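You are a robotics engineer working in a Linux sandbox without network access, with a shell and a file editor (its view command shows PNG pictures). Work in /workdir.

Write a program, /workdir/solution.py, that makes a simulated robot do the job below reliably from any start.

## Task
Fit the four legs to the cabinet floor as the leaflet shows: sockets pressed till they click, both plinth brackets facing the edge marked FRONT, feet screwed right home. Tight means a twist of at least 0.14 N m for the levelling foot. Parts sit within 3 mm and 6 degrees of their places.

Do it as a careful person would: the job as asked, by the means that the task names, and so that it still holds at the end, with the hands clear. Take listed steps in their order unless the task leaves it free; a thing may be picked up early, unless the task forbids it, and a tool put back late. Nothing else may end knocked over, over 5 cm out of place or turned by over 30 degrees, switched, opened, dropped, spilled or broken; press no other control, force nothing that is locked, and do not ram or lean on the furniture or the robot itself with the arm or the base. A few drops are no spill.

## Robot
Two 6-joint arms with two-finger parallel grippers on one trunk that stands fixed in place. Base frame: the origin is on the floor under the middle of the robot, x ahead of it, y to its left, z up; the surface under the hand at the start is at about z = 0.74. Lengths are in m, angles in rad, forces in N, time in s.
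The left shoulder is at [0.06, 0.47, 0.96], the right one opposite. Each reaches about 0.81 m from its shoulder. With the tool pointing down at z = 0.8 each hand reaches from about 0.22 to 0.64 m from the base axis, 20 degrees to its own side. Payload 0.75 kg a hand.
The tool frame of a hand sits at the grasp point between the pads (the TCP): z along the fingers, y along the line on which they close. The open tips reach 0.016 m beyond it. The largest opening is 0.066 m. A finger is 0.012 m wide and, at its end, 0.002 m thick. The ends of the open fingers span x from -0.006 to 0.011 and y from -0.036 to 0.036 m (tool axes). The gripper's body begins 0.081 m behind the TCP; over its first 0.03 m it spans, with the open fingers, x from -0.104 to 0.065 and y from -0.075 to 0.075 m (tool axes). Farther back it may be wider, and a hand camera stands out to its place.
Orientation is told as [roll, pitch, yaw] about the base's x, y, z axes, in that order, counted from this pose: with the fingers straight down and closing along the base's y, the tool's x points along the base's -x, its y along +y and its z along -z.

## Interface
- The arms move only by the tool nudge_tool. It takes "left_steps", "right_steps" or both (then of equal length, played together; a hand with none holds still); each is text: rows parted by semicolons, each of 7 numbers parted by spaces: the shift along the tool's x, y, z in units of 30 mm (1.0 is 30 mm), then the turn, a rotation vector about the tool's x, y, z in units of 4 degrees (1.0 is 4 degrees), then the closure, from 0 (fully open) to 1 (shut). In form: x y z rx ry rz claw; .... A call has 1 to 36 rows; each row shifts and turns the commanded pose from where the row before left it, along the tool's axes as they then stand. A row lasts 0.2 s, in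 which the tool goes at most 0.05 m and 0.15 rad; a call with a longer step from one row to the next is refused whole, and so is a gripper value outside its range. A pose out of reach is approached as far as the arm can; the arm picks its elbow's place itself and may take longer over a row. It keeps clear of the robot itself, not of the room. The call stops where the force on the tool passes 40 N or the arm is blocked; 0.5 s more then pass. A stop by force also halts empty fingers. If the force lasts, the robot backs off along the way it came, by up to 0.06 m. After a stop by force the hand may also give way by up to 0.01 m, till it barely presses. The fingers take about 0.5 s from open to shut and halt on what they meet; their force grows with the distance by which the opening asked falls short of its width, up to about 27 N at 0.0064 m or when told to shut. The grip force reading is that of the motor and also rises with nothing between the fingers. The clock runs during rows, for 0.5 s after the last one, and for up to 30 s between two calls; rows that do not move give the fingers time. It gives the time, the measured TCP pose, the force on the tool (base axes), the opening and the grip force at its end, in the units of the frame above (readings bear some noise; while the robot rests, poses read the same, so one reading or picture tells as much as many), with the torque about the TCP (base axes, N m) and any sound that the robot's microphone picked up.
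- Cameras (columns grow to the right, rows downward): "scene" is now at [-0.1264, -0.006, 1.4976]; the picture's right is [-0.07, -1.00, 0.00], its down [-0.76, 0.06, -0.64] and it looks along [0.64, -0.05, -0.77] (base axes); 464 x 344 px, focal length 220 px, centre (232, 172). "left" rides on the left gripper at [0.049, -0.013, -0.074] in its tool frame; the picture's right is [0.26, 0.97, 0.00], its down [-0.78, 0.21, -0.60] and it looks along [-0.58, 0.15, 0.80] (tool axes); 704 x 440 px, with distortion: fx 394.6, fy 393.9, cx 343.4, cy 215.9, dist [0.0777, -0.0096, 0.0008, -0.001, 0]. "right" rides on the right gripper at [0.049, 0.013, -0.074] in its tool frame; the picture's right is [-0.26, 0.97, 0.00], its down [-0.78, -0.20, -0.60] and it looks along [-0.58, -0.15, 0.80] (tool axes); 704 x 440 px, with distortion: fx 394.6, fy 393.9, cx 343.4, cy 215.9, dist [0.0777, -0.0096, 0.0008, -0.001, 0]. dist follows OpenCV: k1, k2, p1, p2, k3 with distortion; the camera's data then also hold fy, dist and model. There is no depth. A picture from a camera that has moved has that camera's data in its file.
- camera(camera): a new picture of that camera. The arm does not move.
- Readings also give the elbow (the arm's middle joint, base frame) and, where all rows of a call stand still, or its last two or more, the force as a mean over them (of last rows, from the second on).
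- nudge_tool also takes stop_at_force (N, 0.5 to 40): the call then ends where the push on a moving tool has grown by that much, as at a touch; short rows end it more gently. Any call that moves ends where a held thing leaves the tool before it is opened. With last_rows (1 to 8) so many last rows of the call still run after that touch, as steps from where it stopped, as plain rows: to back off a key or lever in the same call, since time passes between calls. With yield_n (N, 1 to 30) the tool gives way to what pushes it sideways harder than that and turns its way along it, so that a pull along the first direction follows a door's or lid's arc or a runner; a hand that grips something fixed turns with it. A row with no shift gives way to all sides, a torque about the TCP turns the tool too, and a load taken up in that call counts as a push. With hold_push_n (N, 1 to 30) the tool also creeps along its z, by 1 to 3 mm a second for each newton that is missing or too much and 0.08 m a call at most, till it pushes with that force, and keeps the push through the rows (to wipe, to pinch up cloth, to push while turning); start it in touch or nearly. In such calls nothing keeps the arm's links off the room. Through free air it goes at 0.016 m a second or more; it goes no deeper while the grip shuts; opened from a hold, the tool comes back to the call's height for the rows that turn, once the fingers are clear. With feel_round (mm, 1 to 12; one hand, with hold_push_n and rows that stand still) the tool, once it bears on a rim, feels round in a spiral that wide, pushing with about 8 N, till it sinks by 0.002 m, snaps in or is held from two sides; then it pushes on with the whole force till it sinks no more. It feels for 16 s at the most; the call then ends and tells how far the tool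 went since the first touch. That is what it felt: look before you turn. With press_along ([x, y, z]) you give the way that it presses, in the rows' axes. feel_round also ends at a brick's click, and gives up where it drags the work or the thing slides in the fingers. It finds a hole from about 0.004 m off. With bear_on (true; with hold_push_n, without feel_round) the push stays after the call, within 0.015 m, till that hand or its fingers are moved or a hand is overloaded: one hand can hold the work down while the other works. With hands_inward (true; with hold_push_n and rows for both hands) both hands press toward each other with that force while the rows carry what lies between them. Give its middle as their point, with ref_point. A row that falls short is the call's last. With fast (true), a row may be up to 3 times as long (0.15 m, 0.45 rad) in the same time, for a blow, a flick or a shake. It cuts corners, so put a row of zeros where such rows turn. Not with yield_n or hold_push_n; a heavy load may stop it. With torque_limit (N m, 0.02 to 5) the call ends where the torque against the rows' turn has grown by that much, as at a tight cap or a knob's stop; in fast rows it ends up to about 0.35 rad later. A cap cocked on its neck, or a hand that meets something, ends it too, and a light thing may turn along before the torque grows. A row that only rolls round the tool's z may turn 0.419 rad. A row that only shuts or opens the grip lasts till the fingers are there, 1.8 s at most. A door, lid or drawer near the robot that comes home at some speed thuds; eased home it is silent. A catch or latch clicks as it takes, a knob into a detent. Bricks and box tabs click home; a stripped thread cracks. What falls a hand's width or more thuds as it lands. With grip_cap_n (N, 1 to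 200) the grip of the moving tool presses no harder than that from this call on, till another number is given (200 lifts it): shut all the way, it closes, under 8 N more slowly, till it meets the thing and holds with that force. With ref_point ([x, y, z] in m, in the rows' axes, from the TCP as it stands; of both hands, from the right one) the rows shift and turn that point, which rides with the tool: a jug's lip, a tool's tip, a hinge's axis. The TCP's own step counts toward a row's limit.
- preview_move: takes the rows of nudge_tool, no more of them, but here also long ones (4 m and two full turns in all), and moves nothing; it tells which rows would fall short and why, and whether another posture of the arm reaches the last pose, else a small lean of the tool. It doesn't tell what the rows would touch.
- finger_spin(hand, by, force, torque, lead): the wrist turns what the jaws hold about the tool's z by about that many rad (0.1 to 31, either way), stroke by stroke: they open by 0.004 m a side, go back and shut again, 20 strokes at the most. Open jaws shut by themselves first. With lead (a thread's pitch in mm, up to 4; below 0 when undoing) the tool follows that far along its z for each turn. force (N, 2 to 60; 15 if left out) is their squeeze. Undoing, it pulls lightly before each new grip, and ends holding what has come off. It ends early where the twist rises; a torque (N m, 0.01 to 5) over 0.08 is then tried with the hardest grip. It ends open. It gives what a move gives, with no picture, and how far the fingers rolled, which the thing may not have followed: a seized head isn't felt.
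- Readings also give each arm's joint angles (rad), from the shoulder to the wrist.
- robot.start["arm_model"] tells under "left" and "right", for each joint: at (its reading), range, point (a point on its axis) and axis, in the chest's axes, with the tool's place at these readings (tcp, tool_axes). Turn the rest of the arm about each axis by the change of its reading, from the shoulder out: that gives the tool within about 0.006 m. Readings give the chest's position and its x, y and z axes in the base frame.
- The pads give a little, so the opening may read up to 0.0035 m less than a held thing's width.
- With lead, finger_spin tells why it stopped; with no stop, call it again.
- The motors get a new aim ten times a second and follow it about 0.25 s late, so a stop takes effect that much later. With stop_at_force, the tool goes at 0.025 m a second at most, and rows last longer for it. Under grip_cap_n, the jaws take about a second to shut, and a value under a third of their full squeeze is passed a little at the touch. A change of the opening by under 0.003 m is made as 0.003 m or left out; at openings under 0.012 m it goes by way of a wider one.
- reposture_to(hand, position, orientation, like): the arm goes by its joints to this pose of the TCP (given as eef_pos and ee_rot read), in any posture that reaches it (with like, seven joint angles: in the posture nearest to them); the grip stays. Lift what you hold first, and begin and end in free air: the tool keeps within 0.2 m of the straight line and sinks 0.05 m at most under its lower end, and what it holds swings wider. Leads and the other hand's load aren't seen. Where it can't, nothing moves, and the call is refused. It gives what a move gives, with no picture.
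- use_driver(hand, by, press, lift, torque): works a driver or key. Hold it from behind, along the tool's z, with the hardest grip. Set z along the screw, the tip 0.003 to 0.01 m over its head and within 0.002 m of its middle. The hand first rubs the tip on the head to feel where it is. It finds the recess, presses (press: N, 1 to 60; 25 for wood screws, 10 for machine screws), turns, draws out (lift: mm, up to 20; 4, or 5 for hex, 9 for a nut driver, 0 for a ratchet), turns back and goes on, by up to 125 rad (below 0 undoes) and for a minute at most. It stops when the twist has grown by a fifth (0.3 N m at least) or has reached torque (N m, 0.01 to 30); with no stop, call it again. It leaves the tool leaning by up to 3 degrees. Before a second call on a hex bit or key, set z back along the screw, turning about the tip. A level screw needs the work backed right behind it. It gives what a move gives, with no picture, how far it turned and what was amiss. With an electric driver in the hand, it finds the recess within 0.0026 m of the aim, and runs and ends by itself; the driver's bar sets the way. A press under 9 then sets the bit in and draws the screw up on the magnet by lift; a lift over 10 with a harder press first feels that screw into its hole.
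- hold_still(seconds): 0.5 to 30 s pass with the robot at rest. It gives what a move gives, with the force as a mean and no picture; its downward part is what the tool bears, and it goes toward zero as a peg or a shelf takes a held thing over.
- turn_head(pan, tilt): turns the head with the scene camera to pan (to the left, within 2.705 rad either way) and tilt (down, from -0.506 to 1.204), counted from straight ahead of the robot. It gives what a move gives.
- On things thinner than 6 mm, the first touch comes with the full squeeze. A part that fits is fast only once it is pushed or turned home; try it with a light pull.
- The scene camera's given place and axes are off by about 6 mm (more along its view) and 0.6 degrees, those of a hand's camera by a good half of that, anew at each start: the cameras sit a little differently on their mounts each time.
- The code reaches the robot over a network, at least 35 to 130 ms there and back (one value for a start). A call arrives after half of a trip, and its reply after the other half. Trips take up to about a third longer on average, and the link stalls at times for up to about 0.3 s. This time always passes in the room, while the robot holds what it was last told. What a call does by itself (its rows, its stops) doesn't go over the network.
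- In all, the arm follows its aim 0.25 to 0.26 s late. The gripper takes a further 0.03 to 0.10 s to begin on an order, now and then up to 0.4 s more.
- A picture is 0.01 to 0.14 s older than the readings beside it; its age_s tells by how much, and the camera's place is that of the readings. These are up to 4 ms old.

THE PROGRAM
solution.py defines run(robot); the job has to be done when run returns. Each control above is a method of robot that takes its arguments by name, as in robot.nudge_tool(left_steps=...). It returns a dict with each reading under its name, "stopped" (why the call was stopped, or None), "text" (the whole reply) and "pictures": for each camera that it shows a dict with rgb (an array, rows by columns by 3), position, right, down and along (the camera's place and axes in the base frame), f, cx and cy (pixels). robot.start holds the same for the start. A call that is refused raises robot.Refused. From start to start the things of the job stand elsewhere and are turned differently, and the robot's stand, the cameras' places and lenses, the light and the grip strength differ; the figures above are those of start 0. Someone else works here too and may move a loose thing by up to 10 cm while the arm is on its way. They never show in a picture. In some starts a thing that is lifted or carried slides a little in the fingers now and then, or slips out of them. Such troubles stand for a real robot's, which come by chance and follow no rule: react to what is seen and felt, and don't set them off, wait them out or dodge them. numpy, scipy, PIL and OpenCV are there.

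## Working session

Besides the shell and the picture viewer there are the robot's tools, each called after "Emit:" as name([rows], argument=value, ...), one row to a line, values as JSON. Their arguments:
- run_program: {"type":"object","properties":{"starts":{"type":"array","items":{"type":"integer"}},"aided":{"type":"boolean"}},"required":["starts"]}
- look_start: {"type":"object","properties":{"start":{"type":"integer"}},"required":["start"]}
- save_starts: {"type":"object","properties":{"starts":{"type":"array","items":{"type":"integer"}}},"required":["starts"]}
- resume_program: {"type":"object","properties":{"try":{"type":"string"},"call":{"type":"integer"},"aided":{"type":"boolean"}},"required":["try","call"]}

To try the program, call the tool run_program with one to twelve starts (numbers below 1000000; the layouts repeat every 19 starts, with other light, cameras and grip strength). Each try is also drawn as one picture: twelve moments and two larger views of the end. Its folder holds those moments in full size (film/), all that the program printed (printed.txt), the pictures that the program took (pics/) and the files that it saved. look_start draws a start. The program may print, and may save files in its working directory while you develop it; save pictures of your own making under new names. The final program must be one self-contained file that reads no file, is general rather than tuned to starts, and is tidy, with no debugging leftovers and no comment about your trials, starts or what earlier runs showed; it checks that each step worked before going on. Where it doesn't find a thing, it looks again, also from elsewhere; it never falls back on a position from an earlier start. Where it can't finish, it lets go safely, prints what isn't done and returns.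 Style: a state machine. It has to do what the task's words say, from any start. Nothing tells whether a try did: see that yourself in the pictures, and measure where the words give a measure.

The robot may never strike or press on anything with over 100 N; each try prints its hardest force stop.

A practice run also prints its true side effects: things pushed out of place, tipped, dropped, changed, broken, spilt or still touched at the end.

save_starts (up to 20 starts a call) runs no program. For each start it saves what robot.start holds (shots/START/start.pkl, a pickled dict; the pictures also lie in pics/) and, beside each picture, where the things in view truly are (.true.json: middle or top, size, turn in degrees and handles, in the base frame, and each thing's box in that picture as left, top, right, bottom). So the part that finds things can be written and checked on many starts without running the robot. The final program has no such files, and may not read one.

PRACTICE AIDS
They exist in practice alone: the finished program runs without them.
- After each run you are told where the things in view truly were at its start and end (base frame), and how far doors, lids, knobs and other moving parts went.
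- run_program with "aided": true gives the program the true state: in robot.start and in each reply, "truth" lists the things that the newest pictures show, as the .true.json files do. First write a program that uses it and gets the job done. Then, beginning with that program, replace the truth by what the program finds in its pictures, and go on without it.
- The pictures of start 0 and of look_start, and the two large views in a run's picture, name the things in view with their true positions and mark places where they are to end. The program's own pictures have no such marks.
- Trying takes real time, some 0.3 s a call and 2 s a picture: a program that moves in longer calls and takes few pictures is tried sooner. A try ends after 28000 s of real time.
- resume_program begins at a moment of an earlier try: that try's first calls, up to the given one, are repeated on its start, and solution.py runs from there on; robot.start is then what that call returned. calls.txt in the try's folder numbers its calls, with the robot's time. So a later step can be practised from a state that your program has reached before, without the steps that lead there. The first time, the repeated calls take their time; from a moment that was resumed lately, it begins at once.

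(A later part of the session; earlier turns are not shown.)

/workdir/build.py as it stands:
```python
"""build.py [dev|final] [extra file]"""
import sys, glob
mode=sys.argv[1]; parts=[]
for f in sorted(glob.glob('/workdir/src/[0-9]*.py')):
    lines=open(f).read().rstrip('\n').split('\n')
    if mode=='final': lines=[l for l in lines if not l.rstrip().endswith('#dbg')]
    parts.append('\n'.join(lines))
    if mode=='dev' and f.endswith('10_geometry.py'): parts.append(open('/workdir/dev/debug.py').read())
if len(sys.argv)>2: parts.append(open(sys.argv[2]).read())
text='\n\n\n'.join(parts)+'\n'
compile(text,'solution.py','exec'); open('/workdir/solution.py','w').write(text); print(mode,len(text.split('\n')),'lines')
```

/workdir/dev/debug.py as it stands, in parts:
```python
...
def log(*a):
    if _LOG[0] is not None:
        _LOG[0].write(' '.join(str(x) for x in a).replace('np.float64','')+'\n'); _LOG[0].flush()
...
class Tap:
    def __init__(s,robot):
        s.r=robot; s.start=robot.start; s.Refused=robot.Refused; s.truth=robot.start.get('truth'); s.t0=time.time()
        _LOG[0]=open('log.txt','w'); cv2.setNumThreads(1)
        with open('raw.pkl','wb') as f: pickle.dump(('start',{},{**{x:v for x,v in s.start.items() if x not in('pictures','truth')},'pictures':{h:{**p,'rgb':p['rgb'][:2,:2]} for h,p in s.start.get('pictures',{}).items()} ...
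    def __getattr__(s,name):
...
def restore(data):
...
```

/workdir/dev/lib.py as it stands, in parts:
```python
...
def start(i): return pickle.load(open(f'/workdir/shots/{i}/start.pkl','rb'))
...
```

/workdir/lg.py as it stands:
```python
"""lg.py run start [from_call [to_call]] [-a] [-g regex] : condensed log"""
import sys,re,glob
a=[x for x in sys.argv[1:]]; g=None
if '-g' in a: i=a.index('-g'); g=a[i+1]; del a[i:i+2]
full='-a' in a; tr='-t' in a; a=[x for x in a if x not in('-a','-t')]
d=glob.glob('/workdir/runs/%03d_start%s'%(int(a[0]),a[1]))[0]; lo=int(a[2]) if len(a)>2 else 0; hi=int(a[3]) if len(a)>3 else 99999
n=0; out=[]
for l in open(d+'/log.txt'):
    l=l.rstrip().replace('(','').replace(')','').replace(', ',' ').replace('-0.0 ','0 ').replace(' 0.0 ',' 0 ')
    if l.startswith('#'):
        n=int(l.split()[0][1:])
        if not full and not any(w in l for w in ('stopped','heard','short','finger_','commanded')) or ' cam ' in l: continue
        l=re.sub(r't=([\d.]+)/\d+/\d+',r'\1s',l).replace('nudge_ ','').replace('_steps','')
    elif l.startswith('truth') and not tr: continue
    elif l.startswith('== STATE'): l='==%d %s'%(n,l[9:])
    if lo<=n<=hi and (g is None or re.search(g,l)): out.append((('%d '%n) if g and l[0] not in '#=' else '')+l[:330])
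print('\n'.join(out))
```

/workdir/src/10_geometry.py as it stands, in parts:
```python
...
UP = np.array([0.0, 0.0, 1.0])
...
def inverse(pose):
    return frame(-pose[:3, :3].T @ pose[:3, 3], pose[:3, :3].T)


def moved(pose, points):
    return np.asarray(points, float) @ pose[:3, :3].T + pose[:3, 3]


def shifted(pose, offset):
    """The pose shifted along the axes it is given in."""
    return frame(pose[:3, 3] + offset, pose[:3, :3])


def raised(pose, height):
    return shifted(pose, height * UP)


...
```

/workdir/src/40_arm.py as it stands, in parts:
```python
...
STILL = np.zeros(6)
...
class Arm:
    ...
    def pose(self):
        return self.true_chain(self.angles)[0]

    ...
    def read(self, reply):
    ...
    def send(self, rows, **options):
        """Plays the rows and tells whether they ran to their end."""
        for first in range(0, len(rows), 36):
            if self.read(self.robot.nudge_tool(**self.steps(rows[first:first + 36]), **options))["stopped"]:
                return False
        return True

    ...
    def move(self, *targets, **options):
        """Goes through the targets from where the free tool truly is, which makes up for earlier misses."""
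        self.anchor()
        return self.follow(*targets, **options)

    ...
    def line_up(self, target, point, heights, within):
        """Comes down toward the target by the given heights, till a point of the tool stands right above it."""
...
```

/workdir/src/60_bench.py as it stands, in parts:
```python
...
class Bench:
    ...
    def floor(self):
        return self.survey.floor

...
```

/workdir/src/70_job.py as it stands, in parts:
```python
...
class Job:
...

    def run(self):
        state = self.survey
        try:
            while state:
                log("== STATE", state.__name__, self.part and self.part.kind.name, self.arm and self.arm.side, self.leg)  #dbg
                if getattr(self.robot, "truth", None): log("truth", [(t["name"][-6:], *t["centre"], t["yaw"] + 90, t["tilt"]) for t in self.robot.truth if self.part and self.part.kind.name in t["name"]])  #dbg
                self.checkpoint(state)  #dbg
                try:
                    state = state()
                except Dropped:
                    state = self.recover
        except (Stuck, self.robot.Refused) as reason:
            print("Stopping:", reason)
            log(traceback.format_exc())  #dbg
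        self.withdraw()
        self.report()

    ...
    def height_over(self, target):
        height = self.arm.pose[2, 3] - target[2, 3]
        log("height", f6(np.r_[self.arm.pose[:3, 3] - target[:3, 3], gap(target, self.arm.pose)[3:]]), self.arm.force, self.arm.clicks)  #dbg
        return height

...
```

```bash
cd /workdir && cat >> dev/debug.py <<'EOF'
def revive_job(robot,run,call):
    state,data=pickle.load(open('/workdir/runs/%s/k%03d_job.pkl'%(run,call),'rb')); job=restore(data); job.robot=robot; _N[0]=call
    for arm in job.arms: arm.robot=robot
    return job,getattr(job,state)
EOF
python3 - <<'EOF'
p='/workdir/src/70_job.py'; s=open(p).read()
s=s.replace('''    def run(self):
        state = self.survey
''','''    def run(self):
        state = self.survey
        state = getattr(self, "first", state)  #dbg
''')
open(p,'w').write(s)
p='/workdir/dev/debug.py'; s=open(p).read()
s=s.replace("for h,p in s.start.get('pictures',{}).items()","for h,p in (s.start.get('pictures') or {}).items()")
open(p,'w').write(s)
EOF
ls runs/028_start0/k*job*; cat > tmp/e3.py <<'EOF'
def run(robot):
    robot=Tap(robot); job,state=revive_job(robot,'028_start0',40)
    while state.__name__!='insert': state=state()
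    arm,kind=job.arm,job.part.kind
    for off in [(0,0),(2.5,0),(0,2.5),(-2.5,0),(0,-2.5),(3,3),(-3,-3)]:
        target=job.bench.floor@job.place@job.grip; tip=moved(inverse(job.grip),(0,0,kind.corners[:,2].min()))
        arm.line_up(shifted(target,np.r_[off,0]/1e3),tip,kind.lead+np.array([0.011,0.008,0.005,0.003,0.003]),0.0011)
        log('off',off); job.height_over(target)
        arm.send([STILL]*3,hold_push_n=4,feel_round=4,press_along=list(arm.pose[:3,:3].T@-UP))
        job.height_over(target)
        if arm.clicks: break
        arm.move(raised(target,kind.lead+0.02),speed=0.05)
EOF
python3 build.py dev tmp/e3.py
```

```text
runs/028_start0/k040_job.pkl
runs/028_start0/k112_job.pkl
runs/028_start0/k128_job.pkl
runs/028_start0/k153_job.pkl
runs/028_start0/k173_job.pkl
runs/028_start0/k213_job.pkl
runs/028_start0/k230_job.pkl
runs/028_start0/k256_job.pkl
runs/028_start0/k277_job.pkl
runs/028_start0/k332_job.pkl
runs/028_start0/k349_job.pkl
runs/028_start0/k374_job.pkl
runs/028_start0/k391_job.pkl
dev 1921 lines
```

Emit:
resume_program(try="028_start0", call=40, aided=true)

```text
start 0: the program ran to its end; ended at 203 s after 59 calls; force stops 0; side effects: cl socket2 is still touched; picture: runs/029_start0/film.png
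truly, at the start (base frame, m): cabinet floor middle [0.504, -0.067, 0.749], turned -87.0 degrees; leg tube middle [0.407, -0.402, 0.788], turned -68.0 degrees; leg tube middle [0.477, -0.374, 0.788], turned -68.0 degrees; leg tube middle [0.546, -0.346, 0.788], turned -68.0 degrees; leg tube middle [0.616, -0.318, 0.788], turned -68.0 degrees; plinth bracket middle [0.632, 0.228, 0.748], turned -60.0 degrees; plinth bracket middle [0.72, 0.3, 0.748], turned -158.0 degrees; leg socket middle [0.402, 0.206, 0.76], turned -114.0 degrees; levelling foot middle [0.439, -0.48, 0.767], turned -68.0 degrees; leg socket middle [0.391, 0.342, 0.76], turned -86.0 degrees; levelling foot middle [0.508, -0.452, 0.767], turned -68.0 degrees; leg socket middle [0.527, 0.21, 0.76], turned -76.0 degrees; levelling foot middle [0.578, -0.424, 0.767], turned -68.0 degrees; leg socket middle [0.508, 0.352, 0.76], turned -64.0 degrees; levelling foot middle [0.647, -0.395, 0.767], turned -68.0 degrees; leg rack middle [0.527, -0.399, 0.754], turned -68.0 degrees
truly, at the end (base frame, m): cabinet floor middle [0.5, -0.061, 0.749], turned -87.0 degrees; leg tube middle [0.407, -0.402, 0.788], turned -68.0 degrees; leg tube middle [0.477, -0.374, 0.788], turned -68.0 degrees; leg tube middle [0.546, -0.346, 0.788], turned -68.0 degrees; leg tube middle [0.616, -0.318, 0.788], turned -68.0 degrees; plinth bracket middle [0.72, 0.3, 0.748], turned -158.0 degrees; leg socket middle [0.402, 0.206, 0.76], turned -114.0 degrees; levelling foot middle [0.439, -0.48, 0.767], turned -68.0 degrees; leg socket middle [0.391, 0.342, 0.76], turned -86.0 degrees; levelling foot middle [0.508, -0.452, 0.767], turned -68.0 degrees; leg socket middle [0.401, 0.062, 0.793], turned -88.0 degrees; levelling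 foot middle [0.578, -0.424, 0.767], turned -68.0 degrees; leg socket middle [0.508, 0.352, 0.76], turned -64.0 degrees; levelling foot middle [0.647, -0.395, 0.767], turned -68.0 degrees; leg rack middle [0.527, -0.399, 0.754], turned -68.0 degrees; cabinet leg leaflet middle [0.797, -0.026, 0.873], turned -90.0 degrees
```

```bash
cd /workdir && python3 lg.py 29 0 50 -a | grep -v 'line_up\|left=2\|left=3 \[' | cut -c1-420
```

```text
#50 72.7s left=7 [0.4198 0.0646 0.8237] [3.5 -4.5 -1.7] 0.0389
off 0 0
height [0.6 1.4 11.9 0.2 0 0.0] [-1.   0.9  0.1] 0
#56 88.7s left=3 hold_push_n=4 feel_round=4 press_along=[0.007293560785975048 -0.0013522717135750278 0.9999724872876626] [0.415 0.0652 0.7938] [-0.4 0.8 -0.5] 0.0389 the left tool went since the first touch: [-0.0007 0.0005 -0.0033] stopped in row 3 left hand: it sank and bears again or is held from two sides; the commanded pose
height [-0.4 1.3 3.9 0.5 -0.5 0.0] [-0.4  0.8 -0.5] 0
#57 90.0s left=4 [0.4164 0.0627 0.8281] [-0.2 -0.3 -2.9] 0.0389
off 2.5 0
height [1.3 1.0 12.9 -0.5 0.3 0.0] [-3.5  3.2 -1. ] 0
#63 105.5s left=3 hold_push_n=4 feel_round=4 press_along=[0.0022543779971859914 -0.012409194944219062 0.9999204616671681] [0.4129 0.0675 0.7947] [0.1 0.1 -0.4] 0.0389 the left tool went since the first touch: [-0.0049 0.0039 -0.0054] stopped in row 3 left hand: it sank and bears again or is held from two sides; the commanded pos
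height [-2.4 3.6 4.8 0.4 -0.4 -0.1] [ 0.1  0.1 -0.4] 0
#64 106.9s left=4 [0.4177 0.0616 0.8271] [0.6 0.3 -2.4] 0.0389
off 0 2.5
height [0.6 3.4 13.7 -0.3 0.1 0.1] [-2.9  3.4  0.3] 0
#70 120.4s left=3 hold_push_n=4 feel_round=4 press_along=[0.00509672767764343 -0.010429758740554887 0.9999326194797296] [0.4137 0.0679 0.7948] [1.1 -2.5 3.2] 0.0389 the left tool went since the first touch: [-0.0027 0.0017 -0.0055] stopped in row 3 left hand: it sank and bears again or is held from two sides; the commanded pose 
height [-1.6 4.1 4.8 0.2 0.4 0.8] [ 1.1 -2.5  3.2] 0
#71 121.8s left=4 [0.4149 0.0635 0.8271] [0.3 -0.4 -2.4] 0.0389
off -2.5 0
height [-2.4 -0.9 12.2 0.1 -0.1 -0.1] [ 1.1 -2.  -0.6] 0
#77 141.8s left=3 hold_push_n=4 feel_round=4 press_along=[0.007616579254418361 -0.0020529029122059897 0.999968886171012] [0.4058 0.0588 0.7998] [2.9 -4.5 5.7] 0.0389 the left tool went since the first touch: [-0.0089 -0.0023 -0.0002]
height [-9.6 -5.1 9.9 0.9 -0.9 0.1] [ 2.9 -4.5  5.7] 0
#78 143.2s left=4 [0.4136 0.0714 0.8135] [0.1 -0.8 -2.0] 0.0389
off 0 -2.5
height [-0.3 -2.2 12.9 -0.2 0.1 -0.2] [-1.3  0.8 -0.8] 0
#84 161.5s left=3 hold_push_n=4 feel_round=4 press_along=[0.0057879881504156 -0.007123291568836737 0.9999578780680695] [0.4138 0.0493 0.7996] [-2.6 3.8 6.4] 0.0389 the left tool went since the first touch: [-0.0031 -0.0098 -0.0001]
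height [-1.6 -14.6 9.6 0.6 -0.5 -0.0] [-2.6  3.8  6.4] 0
#85 162.9s left=4 [0.4141 0.0648 0.8129] [3.5 -3.4 -1.5] 0.0389
off 3 3
height [3.9 2.6 11.7 0 -0.2 0.1] [ 3.2 -1.6 -1.5] 0
#91 178.0s left=3 hold_push_n=4 feel_round=4 press_along=[0.010066048231477234 -0.0036922067338537564 0.9999425194892134] [0.4123 0.0589 0.7997] [2.3 -0.7 3.2] 0.0389 the left tool went since the first touch: [-0.0092 -0.0039 -0.0003]
height [-3.1 -5.1 9.7 1.3 -1.1 0.0] [ 2.3 -0.7  3.2] 0
#92 179.3s left=4 [0.4094 0.0673 0.81] [0.7 -0.5 -2.1] 0.0389
off -3 -3
height [-2.7 -3.7 14.3 -0.2 -0.1 0.1] [-0.1  1.4 -0.2] 0
#98 201.6s left=3 hold_push_n=4 feel_round=4 press_along=[0.007781872582884239 -0.007188380516387449 0.999943883247783] [0.417 0.0609 0.7996] [4.2 -1.9 8.5] 0.0389 the left tool went since the first touch: [0.0032 0.0017 -0.0005]
height [1.7 -3.0 9.7 0.3 -0.3 -1.8] [ 4.2 -1.9  8.5] 0
#99 203.0s left=4 [0.4038 0.062 0.8137] [1.5 -1.1 -2.5] 0.0389
```

```bash
cd /workdir && python3 lg.py 28 3 -g 'insert t|height|SETB|stopped|held t|line_up [3-7]' | awk '$1+0>215 || /^=/' | cut -c1-150 | awk '{ if ($2=="line_up") {last=$0} else { if ($2=="height" && last!="") print last; last=""; print } }' | head -40; grep -A1 "STATE insert tube" runs/028_start3/log.txt | grep truth | cut -c1-400;  grep -A1 "STATE insert tube" runs/028_start0/log.txt | grep truth | cut -c1-400
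```

```text
==216 insert tube right -1 -1
222 line_up 5 [ 0.9  0.3 -0.1] 0.27
223 height [-0.1 -0.5 0.8 0 0.2 0.1] [0.6 0.4 1.5] 2
223 height [-0.1 -0.5 0.8 0 0.2 0.1] [0.6 0.4 1.5] 2
225 height [-0.3 -0.8 -1.3 0.1 0.2 0.2] [ 2.5  0.2 15.1] 2
237 held tube 0.74 197 [0.4 -0.4 -1.1 -0.3 -0.3 -0.1] 0.0307
==238 insert tube right 1 -1
246 line_up 7 [-0.1 -0.1  0.1] 0.14
247 height [4.3 1.1 8.0 0.2 -1.1 -0.1] [-1.   0.2  7.3] 2
248 height [4.6 1.3 7.7 0.2 -1.1 -0.1] [-2.5 -0.2 15.3] 2
248 SETBACK a tube did not enter its seat
251 held tube 0.75 197 [0.4 0.1 0.1 0.1 -0.7 0.0] 0.0307
==252 insert tube right 1 -1
258 line_up 5 [-0.   0.  -2.5] 0.12
259 height [1.0 0 5.1 -0.1 -0.6 0.1] [-0.2  0.6  5.4] 2
260 height [-1.1 -1.6 -7.6 0 0.3 0.1] [2.4 2.4 2.2] 2
262 height [0.5 -0.8 -1.4 0 0.1 0.1] [ 0.8  0.  15.8] 2
274 held tube 0.72 191 [-0.5 -1.0 -1.3 -0.3 -0.3 0.0] 0.0307
==275 insert tube right -1 1
281 line_up 5 [-0.1 -0.6 -1.1] 0.2
282 height [1.5 2.4 8.2 0 -0.8 -0.0] [-0.2 -0.5  6.6] 2
283 height [1.9 2.8 8.1 -0.1 -1.1 -0.0] [ 0.3  1.5 14.5] 2
283 SETBACK a tube did not enter its seat
286 held tube 0.74 195 [-0.3 -0.2 0 -0.2 0.5 0.2] 0.0307
==287 insert tube right -1 1
295 line_up 7 [-0.8 -1.8  1. ] 0.29
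296 height [-0.3 -0.6 1.9 0 0.3 -0.1] [-2.5 -2.3  0.1] 2
296 height [-0.3 -0.6 1.9 0 0.3 -0.1] [-2.5 -2.3  0.1] 2
298 height [-0.1 -0.8 -1.0 0 0.2 -0.1] [ 1.6  5.7 12.6] 2
310 held tube 0.77 174 [0.0 0 -1.6 0.2 0.2 0.2] 0.0307
327 held tube 0.73 162 [0.9 0.6 -0.2 0 -0.5 0.0] 0.0307
327 SETBACK the floor is not where it was
335 held tube 0.71 175 [0.0 -0.1 -0.3 -0.1 0.1 -0.0] 0.0307
335 SETBACK the floor is not where it was
343 held tube 0.72 177 [0.0 0 0.0 0 0.0 -0.0] 0.0307
343 SETBACK the floor is not where it was
351 held tube 0.71 176 [0 0 0 0 0.0 -0.0] 0.0307
351 SETBACK the floor is not where it was
359 held tube 0.72 178 [0.1 0 0.0 0 0 0.0] 0.0307
359 SETBACK the floor is not where it was
truth [('g tube', 0.354, -0.2, 0.846, 11.0, 1), ('g tube', 0.528, -0.285, 0.788, -1.0, 0), ('g tube', 0.603, -0.287, 0.788, -1.0, 0), ('g tube', 0.678, -0.288, 0.788, -1.0, 0)]
truth [('g tube', 0.358, -0.198, 0.807, 11.0, 0), ('g tube', 0.529, -0.166, 0.853, 12.0, 0), ('g tube', 0.603, -0.287, 0.788, -1.0, 0), ('g tube', 0.678, -0.288, 0.788, -1.0, 0)]
truth [('g tube', 0.358, -0.198, 0.807, 11.0, 0), ('g tube', 0.526, -0.165, 0.851, 12.0, 0), ('g tube', 0.603, -0.287, 0.788, -1.0, 0), ('g tube', 0.678, -0.288, 0.788, -1.0, 0)]
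truth [('g tube', 0.358, -0.198, 0.807, 11.0, 0), ('g tube', 0.525, -0.164, 0.807, 12.0, 0), ('g tube', 0.306, 0.063, 0.849, 11.0, 1), ('g tube', 0.678, -0.288, 0.788, -1.0, 0)]
truth [('g tube', 0.358, -0.198, 0.807, 11.0, 0), ('g tube', 0.525, -0.164, 0.807, 12.0, 0), ('g tube', 0.303, 0.065, 0.849, 11.0, 0), ('g tube', 0.678, -0.288, 0.788, -1.0, 0)]
truth [('g tube', 0.407, -0.402, 0.788, 22.0, 0), ('g tube', 0.477, -0.374, 0.788, 22.0, 0), ('g tube', 0.342, -0.162, 0.852, 94.0, 0), ('g tube', 0.616, -0.318, 0.788, 22.0, 0)]
truth [('g tube', 0.407, -0.402, 0.788, 22.0, 0), ('g tube', 0.515, -0.152, 0.853, 8.0, 0), ('g tube', 0.343, -0.161, 0.807, 94.0, 0), ('g tube', 0.616, -0.318, 0.788, 22.0, 0)]
truth [('g tube', 0.407, -0.402, 0.788, 22.0, 0), ('g tube', 0.512, -0.152, 0.806, 3.0, 0), ('g tube', 0.342, -0.162, 0.807, 94.0, 0), ('g tube', 0.326, 0.107, 0.854, 96.0, 0)]
```

```bash
cd /workdir && ls && wc -l src/*.py dev/*.py && cat src/00_head.py src/10_geometry.py
```

```text
build.py
dev
lg.py
mont.py
pics
runs
shots
solution.py
src
start0
tmp
    12 src/00_head.py
   118 src/10_geometry.py
    85 src/20_shapes.py
   124 src/22_models.py
   275 src/30_vision.py
   235 src/40_arm.py
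    65 src/45_survey.py
    71 src/50_kinds.py
   109 src/55_planner.py
   177 src/60_bench.py
   545 src/70_job.py
    69 dev/debug.py
    63 dev/lib.py
    40 dev/old.py
   113 dev/parts.py
    25 dev/sysid.py
    30 dev/u.py
    30 dev/x0.py
   151 dev/xp.py
  2337 total
"""Fits the four legs to the cabinet floor: sockets, tubes, plinth brackets, then feet.

The hand cameras measure everything against edge models of the parts. The floor itself
serves to calibrate the arms, and is drawn nearer for the legs that are out of reach.
"""

import copy

import cv2
import numpy as np
from scipy.spatial import ConvexHull
from scipy.spatial.transform import Rotation
# ----------------------------------------------------------------------------
# Rigid-body helpers
# ----------------------------------------------------------------------------

DEG = np.pi / 180
UP = np.array([0.0, 0.0, 1.0])
TOOL_DOWN = np.diag([-1.0, 1.0, -1.0])


def unit(v):
    v = np.asarray(v, float)
    return v / np.maximum(np.linalg.norm(v, axis=-1, keepdims=True), 1e-12)


def wrap(angle, period=2 * np.pi):
    return (angle + period / 2) % period - period / 2


def exp_rot(vector):
    return cv2.Rodrigues(np.array(vector, float))[0]


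def log_rot(matrix):
    return Rotation.from_matrix(matrix).as_rotvec()


def nearest_rotation(matrix):
    u, _, vt = np.linalg.svd(matrix)
    return u @ vt


def frame(position=(0, 0, 0), rotation=None):
    pose = np.eye(4)
    pose[:3, 3] = position
    if rotation is not None:
        pose[:3, :3] = rotation
    return pose


def upright(x=0.0, y=0.0, z=0.0, yaw=0.0):
    return frame((x, y, z), exp_rot((0, 0, yaw)))


def tool_at(position, yaw=0.0, tilt=0.0):
    """A tool that points down, or forward by its tilt, and faces the way of its yaw."""
    return frame(position, exp_rot((0, 0, yaw)) @ exp_rot((0, -tilt, 0)) @ TOOL_DOWN)


def inverse(pose):
    return frame(-pose[:3, :3].T @ pose[:3, 3], pose[:3, :3].T)


def moved(pose, points):
    return np.asarray(points, float) @ pose[:3, :3].T + pose[:3, 3]


def shifted(pose, offset):
    """The pose shifted along the axes it is given in."""
    return frame(pose[:3, 3] + offset, pose[:3, :3])


def raised(pose, height):
    return shifted(pose, height * UP)


def apart(pose, other):
    return np.linalg.norm(pose[:3, 3] - other[:3, 3])


def nudged(pose, twist):
    """The pose shifted and turned along its own axes."""
    return pose @ frame(twist[:3], exp_rot(twist[3:]))


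def gap(pose, other):
    """The twist that takes pose to other, in the axes of pose."""
    step = inverse(pose) @ other
    return np.r_[step[:3, 3], log_rot(step[:3, :3])]


def transport(pose):
    """The matrix that turns a twist in the axes of a pose into one in the axes it is given in."""
    turn = pose[:3, :3]
    return np.block([[turn, np.cross(pose[:3, 3], turn.T).T], [np.zeros((3, 3)), turn]])


def blend(pose, other, share):
    return nudged(pose, share * gap(pose, other))


def yaw_of(pose):
    return np.arctan2(pose[1, 0] - pose[0, 1], pose[0, 0] + pose[1, 1])


def lean_of(pose):
    return np.arccos(np.clip(pose[2, 2], -1, 1))


def levelled(pose, z=None):
    return upright(pose[0, 3], pose[1, 3], pose[2, 3] if z is None else z, yaw_of(pose))


def slid(pose, seen):
    """The pose slid and turned over the table to where it was seen, at its own height and lean."""
    turn = exp_rot((0, 0, yaw_of(seen[:3, :3] @ pose[:3, :3].T)))
    return frame((*seen[:2, 3], pose[2, 3]), turn @ pose[:3, :3])


def spread(shift, height, lean, turn):
    """Standard deviations of a pose: sideways and up in mm, lean and turn in degrees."""
    return np.array([shift / 1e3, shift / 1e3, height / 1e3, lean * DEG, lean * DEG, turn * DEG])


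def doubt_of(sigma, pivot=(0, 0, 0)):
    """The covariance of a twist whose parts are independent about a pivot."""
    carry = transport(frame(pivot))
    return carry @ np.diag(np.square(sigma)) @ carry.T
```

```bash
cd /workdir && cat src/40_arm.py
```

```text
# ----------------------------------------------------------------------------
# One arm: its true pose, and moves that allow for its sag and friction
# ----------------------------------------------------------------------------

JOINTS = [0, 1, 3, 4, 5, 6]
FULL_OPENING = 0.066
SAG = np.array([0, -21, -6, 0, 0, 0]) / 1e3
PLAY = np.array([3.6, 13, 2, 0.3, 0.3, 2]) / 1e3
STIFFNESS = np.array([65, 215, 215, 31, 60, 20])
# Joint offsets, tool twist, give of four joints under gravity, and the shoulder's twist.
ERROR_SIGMA = np.r_[np.array([1.5, 1, 1, 3.5, 2.5, 3]) * DEG, spread(0.7, 1.5, 0.2, 0.2),
                    [0.02, 0.03, 0.03, 0.04], spread(1.5, 1.5, 0.3, 0.3)]
STILL = np.zeros(6)


def screws(axes, pivots, point):
    """Columns of the shift and turn at a point for unit turns about the axes."""
    return np.vstack([np.cross(axes, point - pivots).T, axes.T])


def split(pose, other):
    """The way between two poses as rows that the robot accepts."""
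    way = gap(pose, other)
    count = int(max(np.linalg.norm(way[:3]) / 0.049, np.linalg.norm(way[3:]) / 0.147)) + 1
    stops = [blend(pose, other, k / count) for k in range(count + 1)]
    return [gap(a, b) for a, b in zip(stops, stops[1:])]


class Arm:
    """Poses are those of the true tool. goal holds the joint angles that the last row was to
    reach, aim what the motors were told for that, and slack the part of it that friction takes."""

    def __init__(self, robot, side):
        self.robot, self.side = robot, side
        self.sign = 1 if side == "left" else -1
        model, chest = robot.start["arm_model"][side], np.array(robot.start["chest position"])
        self.zero = np.array(model["at"])[JOINTS]
        self.limits = np.array(model["range"])[JOINTS].T
        self.pivots = np.array(model["point"])[JOINTS] + chest
        self.axes = unit(np.array(model["axis"])[JOINTS])
        self.tip = frame(model["tcp"] + chest, nearest_rotation(np.array(model["tool_axes"]).T))
        self.shoulder = self.pivots[1]
        self.span = np.linalg.norm(np.diff(self.pivots[[1, 2, 4]], axis=0), axis=1).sum()
        self.hand_length = np.linalg.norm(self.tip[:3, 3] - self.pivots[4])
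        self.lens = Picture(robot.start["pictures"][side])
        self.drawn_mount = self.mount = inverse(self.tip) @ self.lens.pose
        self.errors = np.zeros(len(ERROR_SIGMA))
        self.slack = np.zeros(6)
        self.claw = 0.0
        self.clicks = 0
        self.read(robot.start)
        self.goal = self.angles
        self.anchor()

    # Kinematics

    def chain(self, angles):
        """The tool's pose as it is read, and each joint's pivot and axis, at these angles."""
        pose, pivots, axes = np.eye(4), np.empty((6, 3)), np.empty((6, 3))
        for j in range(6):
            pivots[j], axes[j] = moved(pose, self.pivots[j]), pose[:3, :3] @ self.axes[j]
            turn = exp_rot(self.axes[j] * (angles[j] - self.zero[j]))
            pose = pose @ frame(self.pivots[j] - turn @ self.pivots[j], turn)
        return pose @ self.tip, pivots, axes

    def levers(self, angles):
        """How gravity bears on the second to fifth joint."""
        pose, pivots, axes = self.chain(angles)
        arms = np.array([(pivots[2] + pivots[4]) / 2, pivots[4], pose[:3, 3], pose[:3, 3]]) - pivots[1:5]
        return arms[:, 0] * axes[1:5, 1] - arms[:, 1] * axes[1:5, 0]

    def true_chain(self, angles):
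        offsets = self.errors[:6] + np.r_[0, self.levers(angles) * self.errors[12:16], 0]
        pose, pivots, axes = self.chain(angles + offsets)
        stand = nudged(frame(self.shoulder), self.errors[16:]) @ frame(-self.shoulder)
        return stand @ nudged(pose, self.errors[6:12]), moved(stand, pivots), axes @ stand[:3, :3].T

    def error_slopes(self, angles):
        """The tool's pose, and how it shifts and turns in the base's axes with each error."""
        pose, pivots, axes = self.true_chain(angles)
        joints = screws(axes, pivots, pose[:3, 3])
        stand = np.c_[np.eye(6)[:, :3], screws(np.eye(3), self.shoulder, pose[:3, 3])]
        return pose, np.c_[joints, np.kron(np.eye(2), pose[:3, :3]), joints[:, 1:5] * self.levers(angles), stand]

    def solve(self, target, angles, chain):
        """The joint angles near the given ones that bring the chain closest to the target."""
        for _ in range(40):
            pose, pivots, axes = chain(angles)
            miss = np.r_[target[:3, 3] - pose[:3, 3], log_rot(target[:3, :3] @ pose[:3, :3].T)]
            if np.abs(miss).max() < 2e-5:
                break
            slopes = screws(axes, pivots, pose[:3, 3])
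            step = np.linalg.solve(slopes.T @ slopes + 2e-5 * np.eye(6), slopes.T @ miss)
            angles = np.clip(angles + step * min(1, 0.3 / np.abs(step).max()), *self.limits)
        return angles

    def wrist(self, poses):
        """The way from the shoulder to the wrist with the tool at these poses."""
        return poses[..., :3, 3] - self.hand_length * poses[..., :3, 2] - self.shoulder

    def posture(self, pose):
        """The joint angles for a pose, with the wrist wound up the least."""
        wrist = self.wrist(pose)
        plain = np.r_[self.axes[0, 2] * np.arctan2(wrist[1], wrist[0]), self.zero[1:3], 0, self.zero[4], 0]
        return self.solve(pose, plain, self.true_chain)

    def within_reach(self, pose, share=0.98):
        """The pose, drawn in toward the shoulder if it needs more than that share of the arm's span."""
        wrist = self.wrist(pose)
        excess = np.hypot(*wrist[:2]) - np.sqrt((share * self.span) ** 2 - wrist[2] ** 2)
        return shifted(pose, -max(excess, 0) * unit(wrist * (1, 1, 0)))

    @property
    def pose(self):
        return self.true_chain(self.angles)[0]

    # Moves

    def read(self, reply):
        side = self.side
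        turn = Rotation.from_euler("xyz", reply[side + "_ee_rot"]).as_matrix() @ TOOL_DOWN
        angles = np.array(reply[side + "_joint angles"])[JOINTS]
        self.angles = self.solve(frame(reply[side + "_eef_pos"], turn), angles, self.chain)
        self.opening = reply[side + "_opening"]
        self.force = np.array(reply[side + "_wrist_force"])
        self.listen(reply)
        if "commanded pose" in reply["text"]:
            self.slack, self.goal, self.aim = -SAG, self.angles, self.angles
        return reply

    def listen(self, reply):
        sounds = " ".join(line for line in reply["text"].splitlines() if line.startswith("heard"))
        self.clicks += "snap" in sounds or "click" in sounds

    def anchor(self, share=1.0):
        """Takes a share of the last miss to be lasting, so that the next rows make up for it."""
        self.goal = self.goal + share * (self.angles - self.goal)
        self.aim = self.goal + SAG + self.slack

    def rows_to(self, target, push=0.0):
        """The rows that carry the motors' aim on to the target, and beyond it for a downward push."""
        goal = self.solve(target, self.goal, self.true_chain)
        self.slack = np.clip(self.slack + 2.3 * (goal - self.goal), -PLAY, PLAY)
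        pose, pivots, axes = self.chain(goal)
        aim = goal + SAG + self.slack - push * screws(axes, pivots, pose[:3, 3])[2] / STIFFNESS
        rows = split(self.chain(self.aim)[0], self.chain(aim)[0])
        self.goal, self.aim = goal, aim
        return rows

    def steps(self, rows):
        values = [(*row[:3] / 0.03, *row[3:] / (4 * DEG), self.claw) for row in rows]
        return {self.side + "_steps": "; ".join(" ".join("%.5f" % value for value in row) for row in values)}

    def send(self, rows, **options):
        """Plays the rows and tells whether they ran to their end."""
        for first in range(0, len(rows), 36):
            if self.read(self.robot.nudge_tool(**self.steps(rows[first:first + 36]), **options))["stopped"]:
                return False
        return True

    def follow(self, *targets, speed=0.2, **options):
        """Goes on from the last goal through the targets in straight lines."""
        pose, rows = self.true_chain(self.goal)[0], []
        for target in targets:
            way = gap(pose, target)
            count = int(max(np.linalg.norm(way[:3]) / (0.2 * speed), np.linalg.norm(way[3:]) / 0.13)) + 1
            for k in range(count):
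                rows += self.rows_to(blend(pose, target, (k + 1) / count))
            pose = target
        return self.send(rows + [STILL], **options)

    def move(self, *targets, **options):
        """Goes through the targets from where the free tool truly is, which makes up for earlier misses."""
        self.anchor()
        return self.follow(*targets, **options)

    def press(self, target, push):
        """Bears down at the target with about that force."""
        rows = self.rows_to(target, push)
        return self.send([row / 2 for row in rows for _ in range(2)] + [STILL])

    def line_up(self, target, point, heights, within):
        """Comes down toward the target by the given heights, till a point of the tool stands right above it."""
        for step, height in enumerate(heights):
            self.anchor(0.75 if step else 1.0)
            self.follow(raised(target, height))
            miss = moved(self.pose, point) - moved(raised(target, height), point)
            askew = np.linalg.norm(gap(self.pose, target)[3:])
            log("line_up", step, np.round(miss * 1e3, 1), round(askew / DEG, 2))  #dbg
            if height == heights[-1] and np.linalg.norm(miss * (1, 1, 0.4)) < within and askew < within * 800 * DEG:
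                break

    def grip(self, opening):
        self.claw = float(np.clip(1 - opening / FULL_OPENING, 0, 1))
        self.send([STILL] * 2)

    # The hand's camera

    def look(self):
        reply = self.robot.camera(camera=self.side)
        self.listen(reply)
        picture = Picture(reply["pictures"][self.side])
        self.angles = self.solve(picture.pose @ inverse(self.drawn_mount), self.angles, self.chain)
        return self.sited(picture, self.pose)

    def sited(self, picture, pose):
        """The picture as one that is taken with the tool at that pose."""
        picture.pose = pose @ self.mount
        picture.screens = [(finger_shape(self.opening), inverse(self.mount), 0.0007)]
        return picture

    def find_mount(self):
        """Learns where the camera sits on the hand from the fingers' edges in its picture."""
        picture = self.look()
        picture.screens = []
        doubt = doubt_of(spread(3.5, 4, 0.2, 0.2))
        fit = locate(picture, finger_shape(self.opening), inverse(self.drawn_mount), doubt, count=5000)
        log("mount", self.side, round(fit.match, 2), f6(gap(self.drawn_mount, inverse(fit.pose))))  #dbg
        if fit.match > 0.6:
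            self.mount = inverse(fit.pose)
        return fit.match > 0.6


def move_together(paths):
    """Takes each arm through its own list of poses, all in step and in short rows."""
    rows = {}
    for arm, path in paths.items():
        rows[arm] = [np.sum(arm.rows_to(pose), 0) for pose in path] + [STILL]
    for first in range(0, len(rows[arm]), 36):
        steps = {key: text for arm in paths for key, text in arm.steps(rows[arm][first:first + 36]).items()}
        reply = arm.robot.nudge_tool(**steps)
        for arm in paths:
            arm.read(reply)
        if reply["stopped"]:
            break
```

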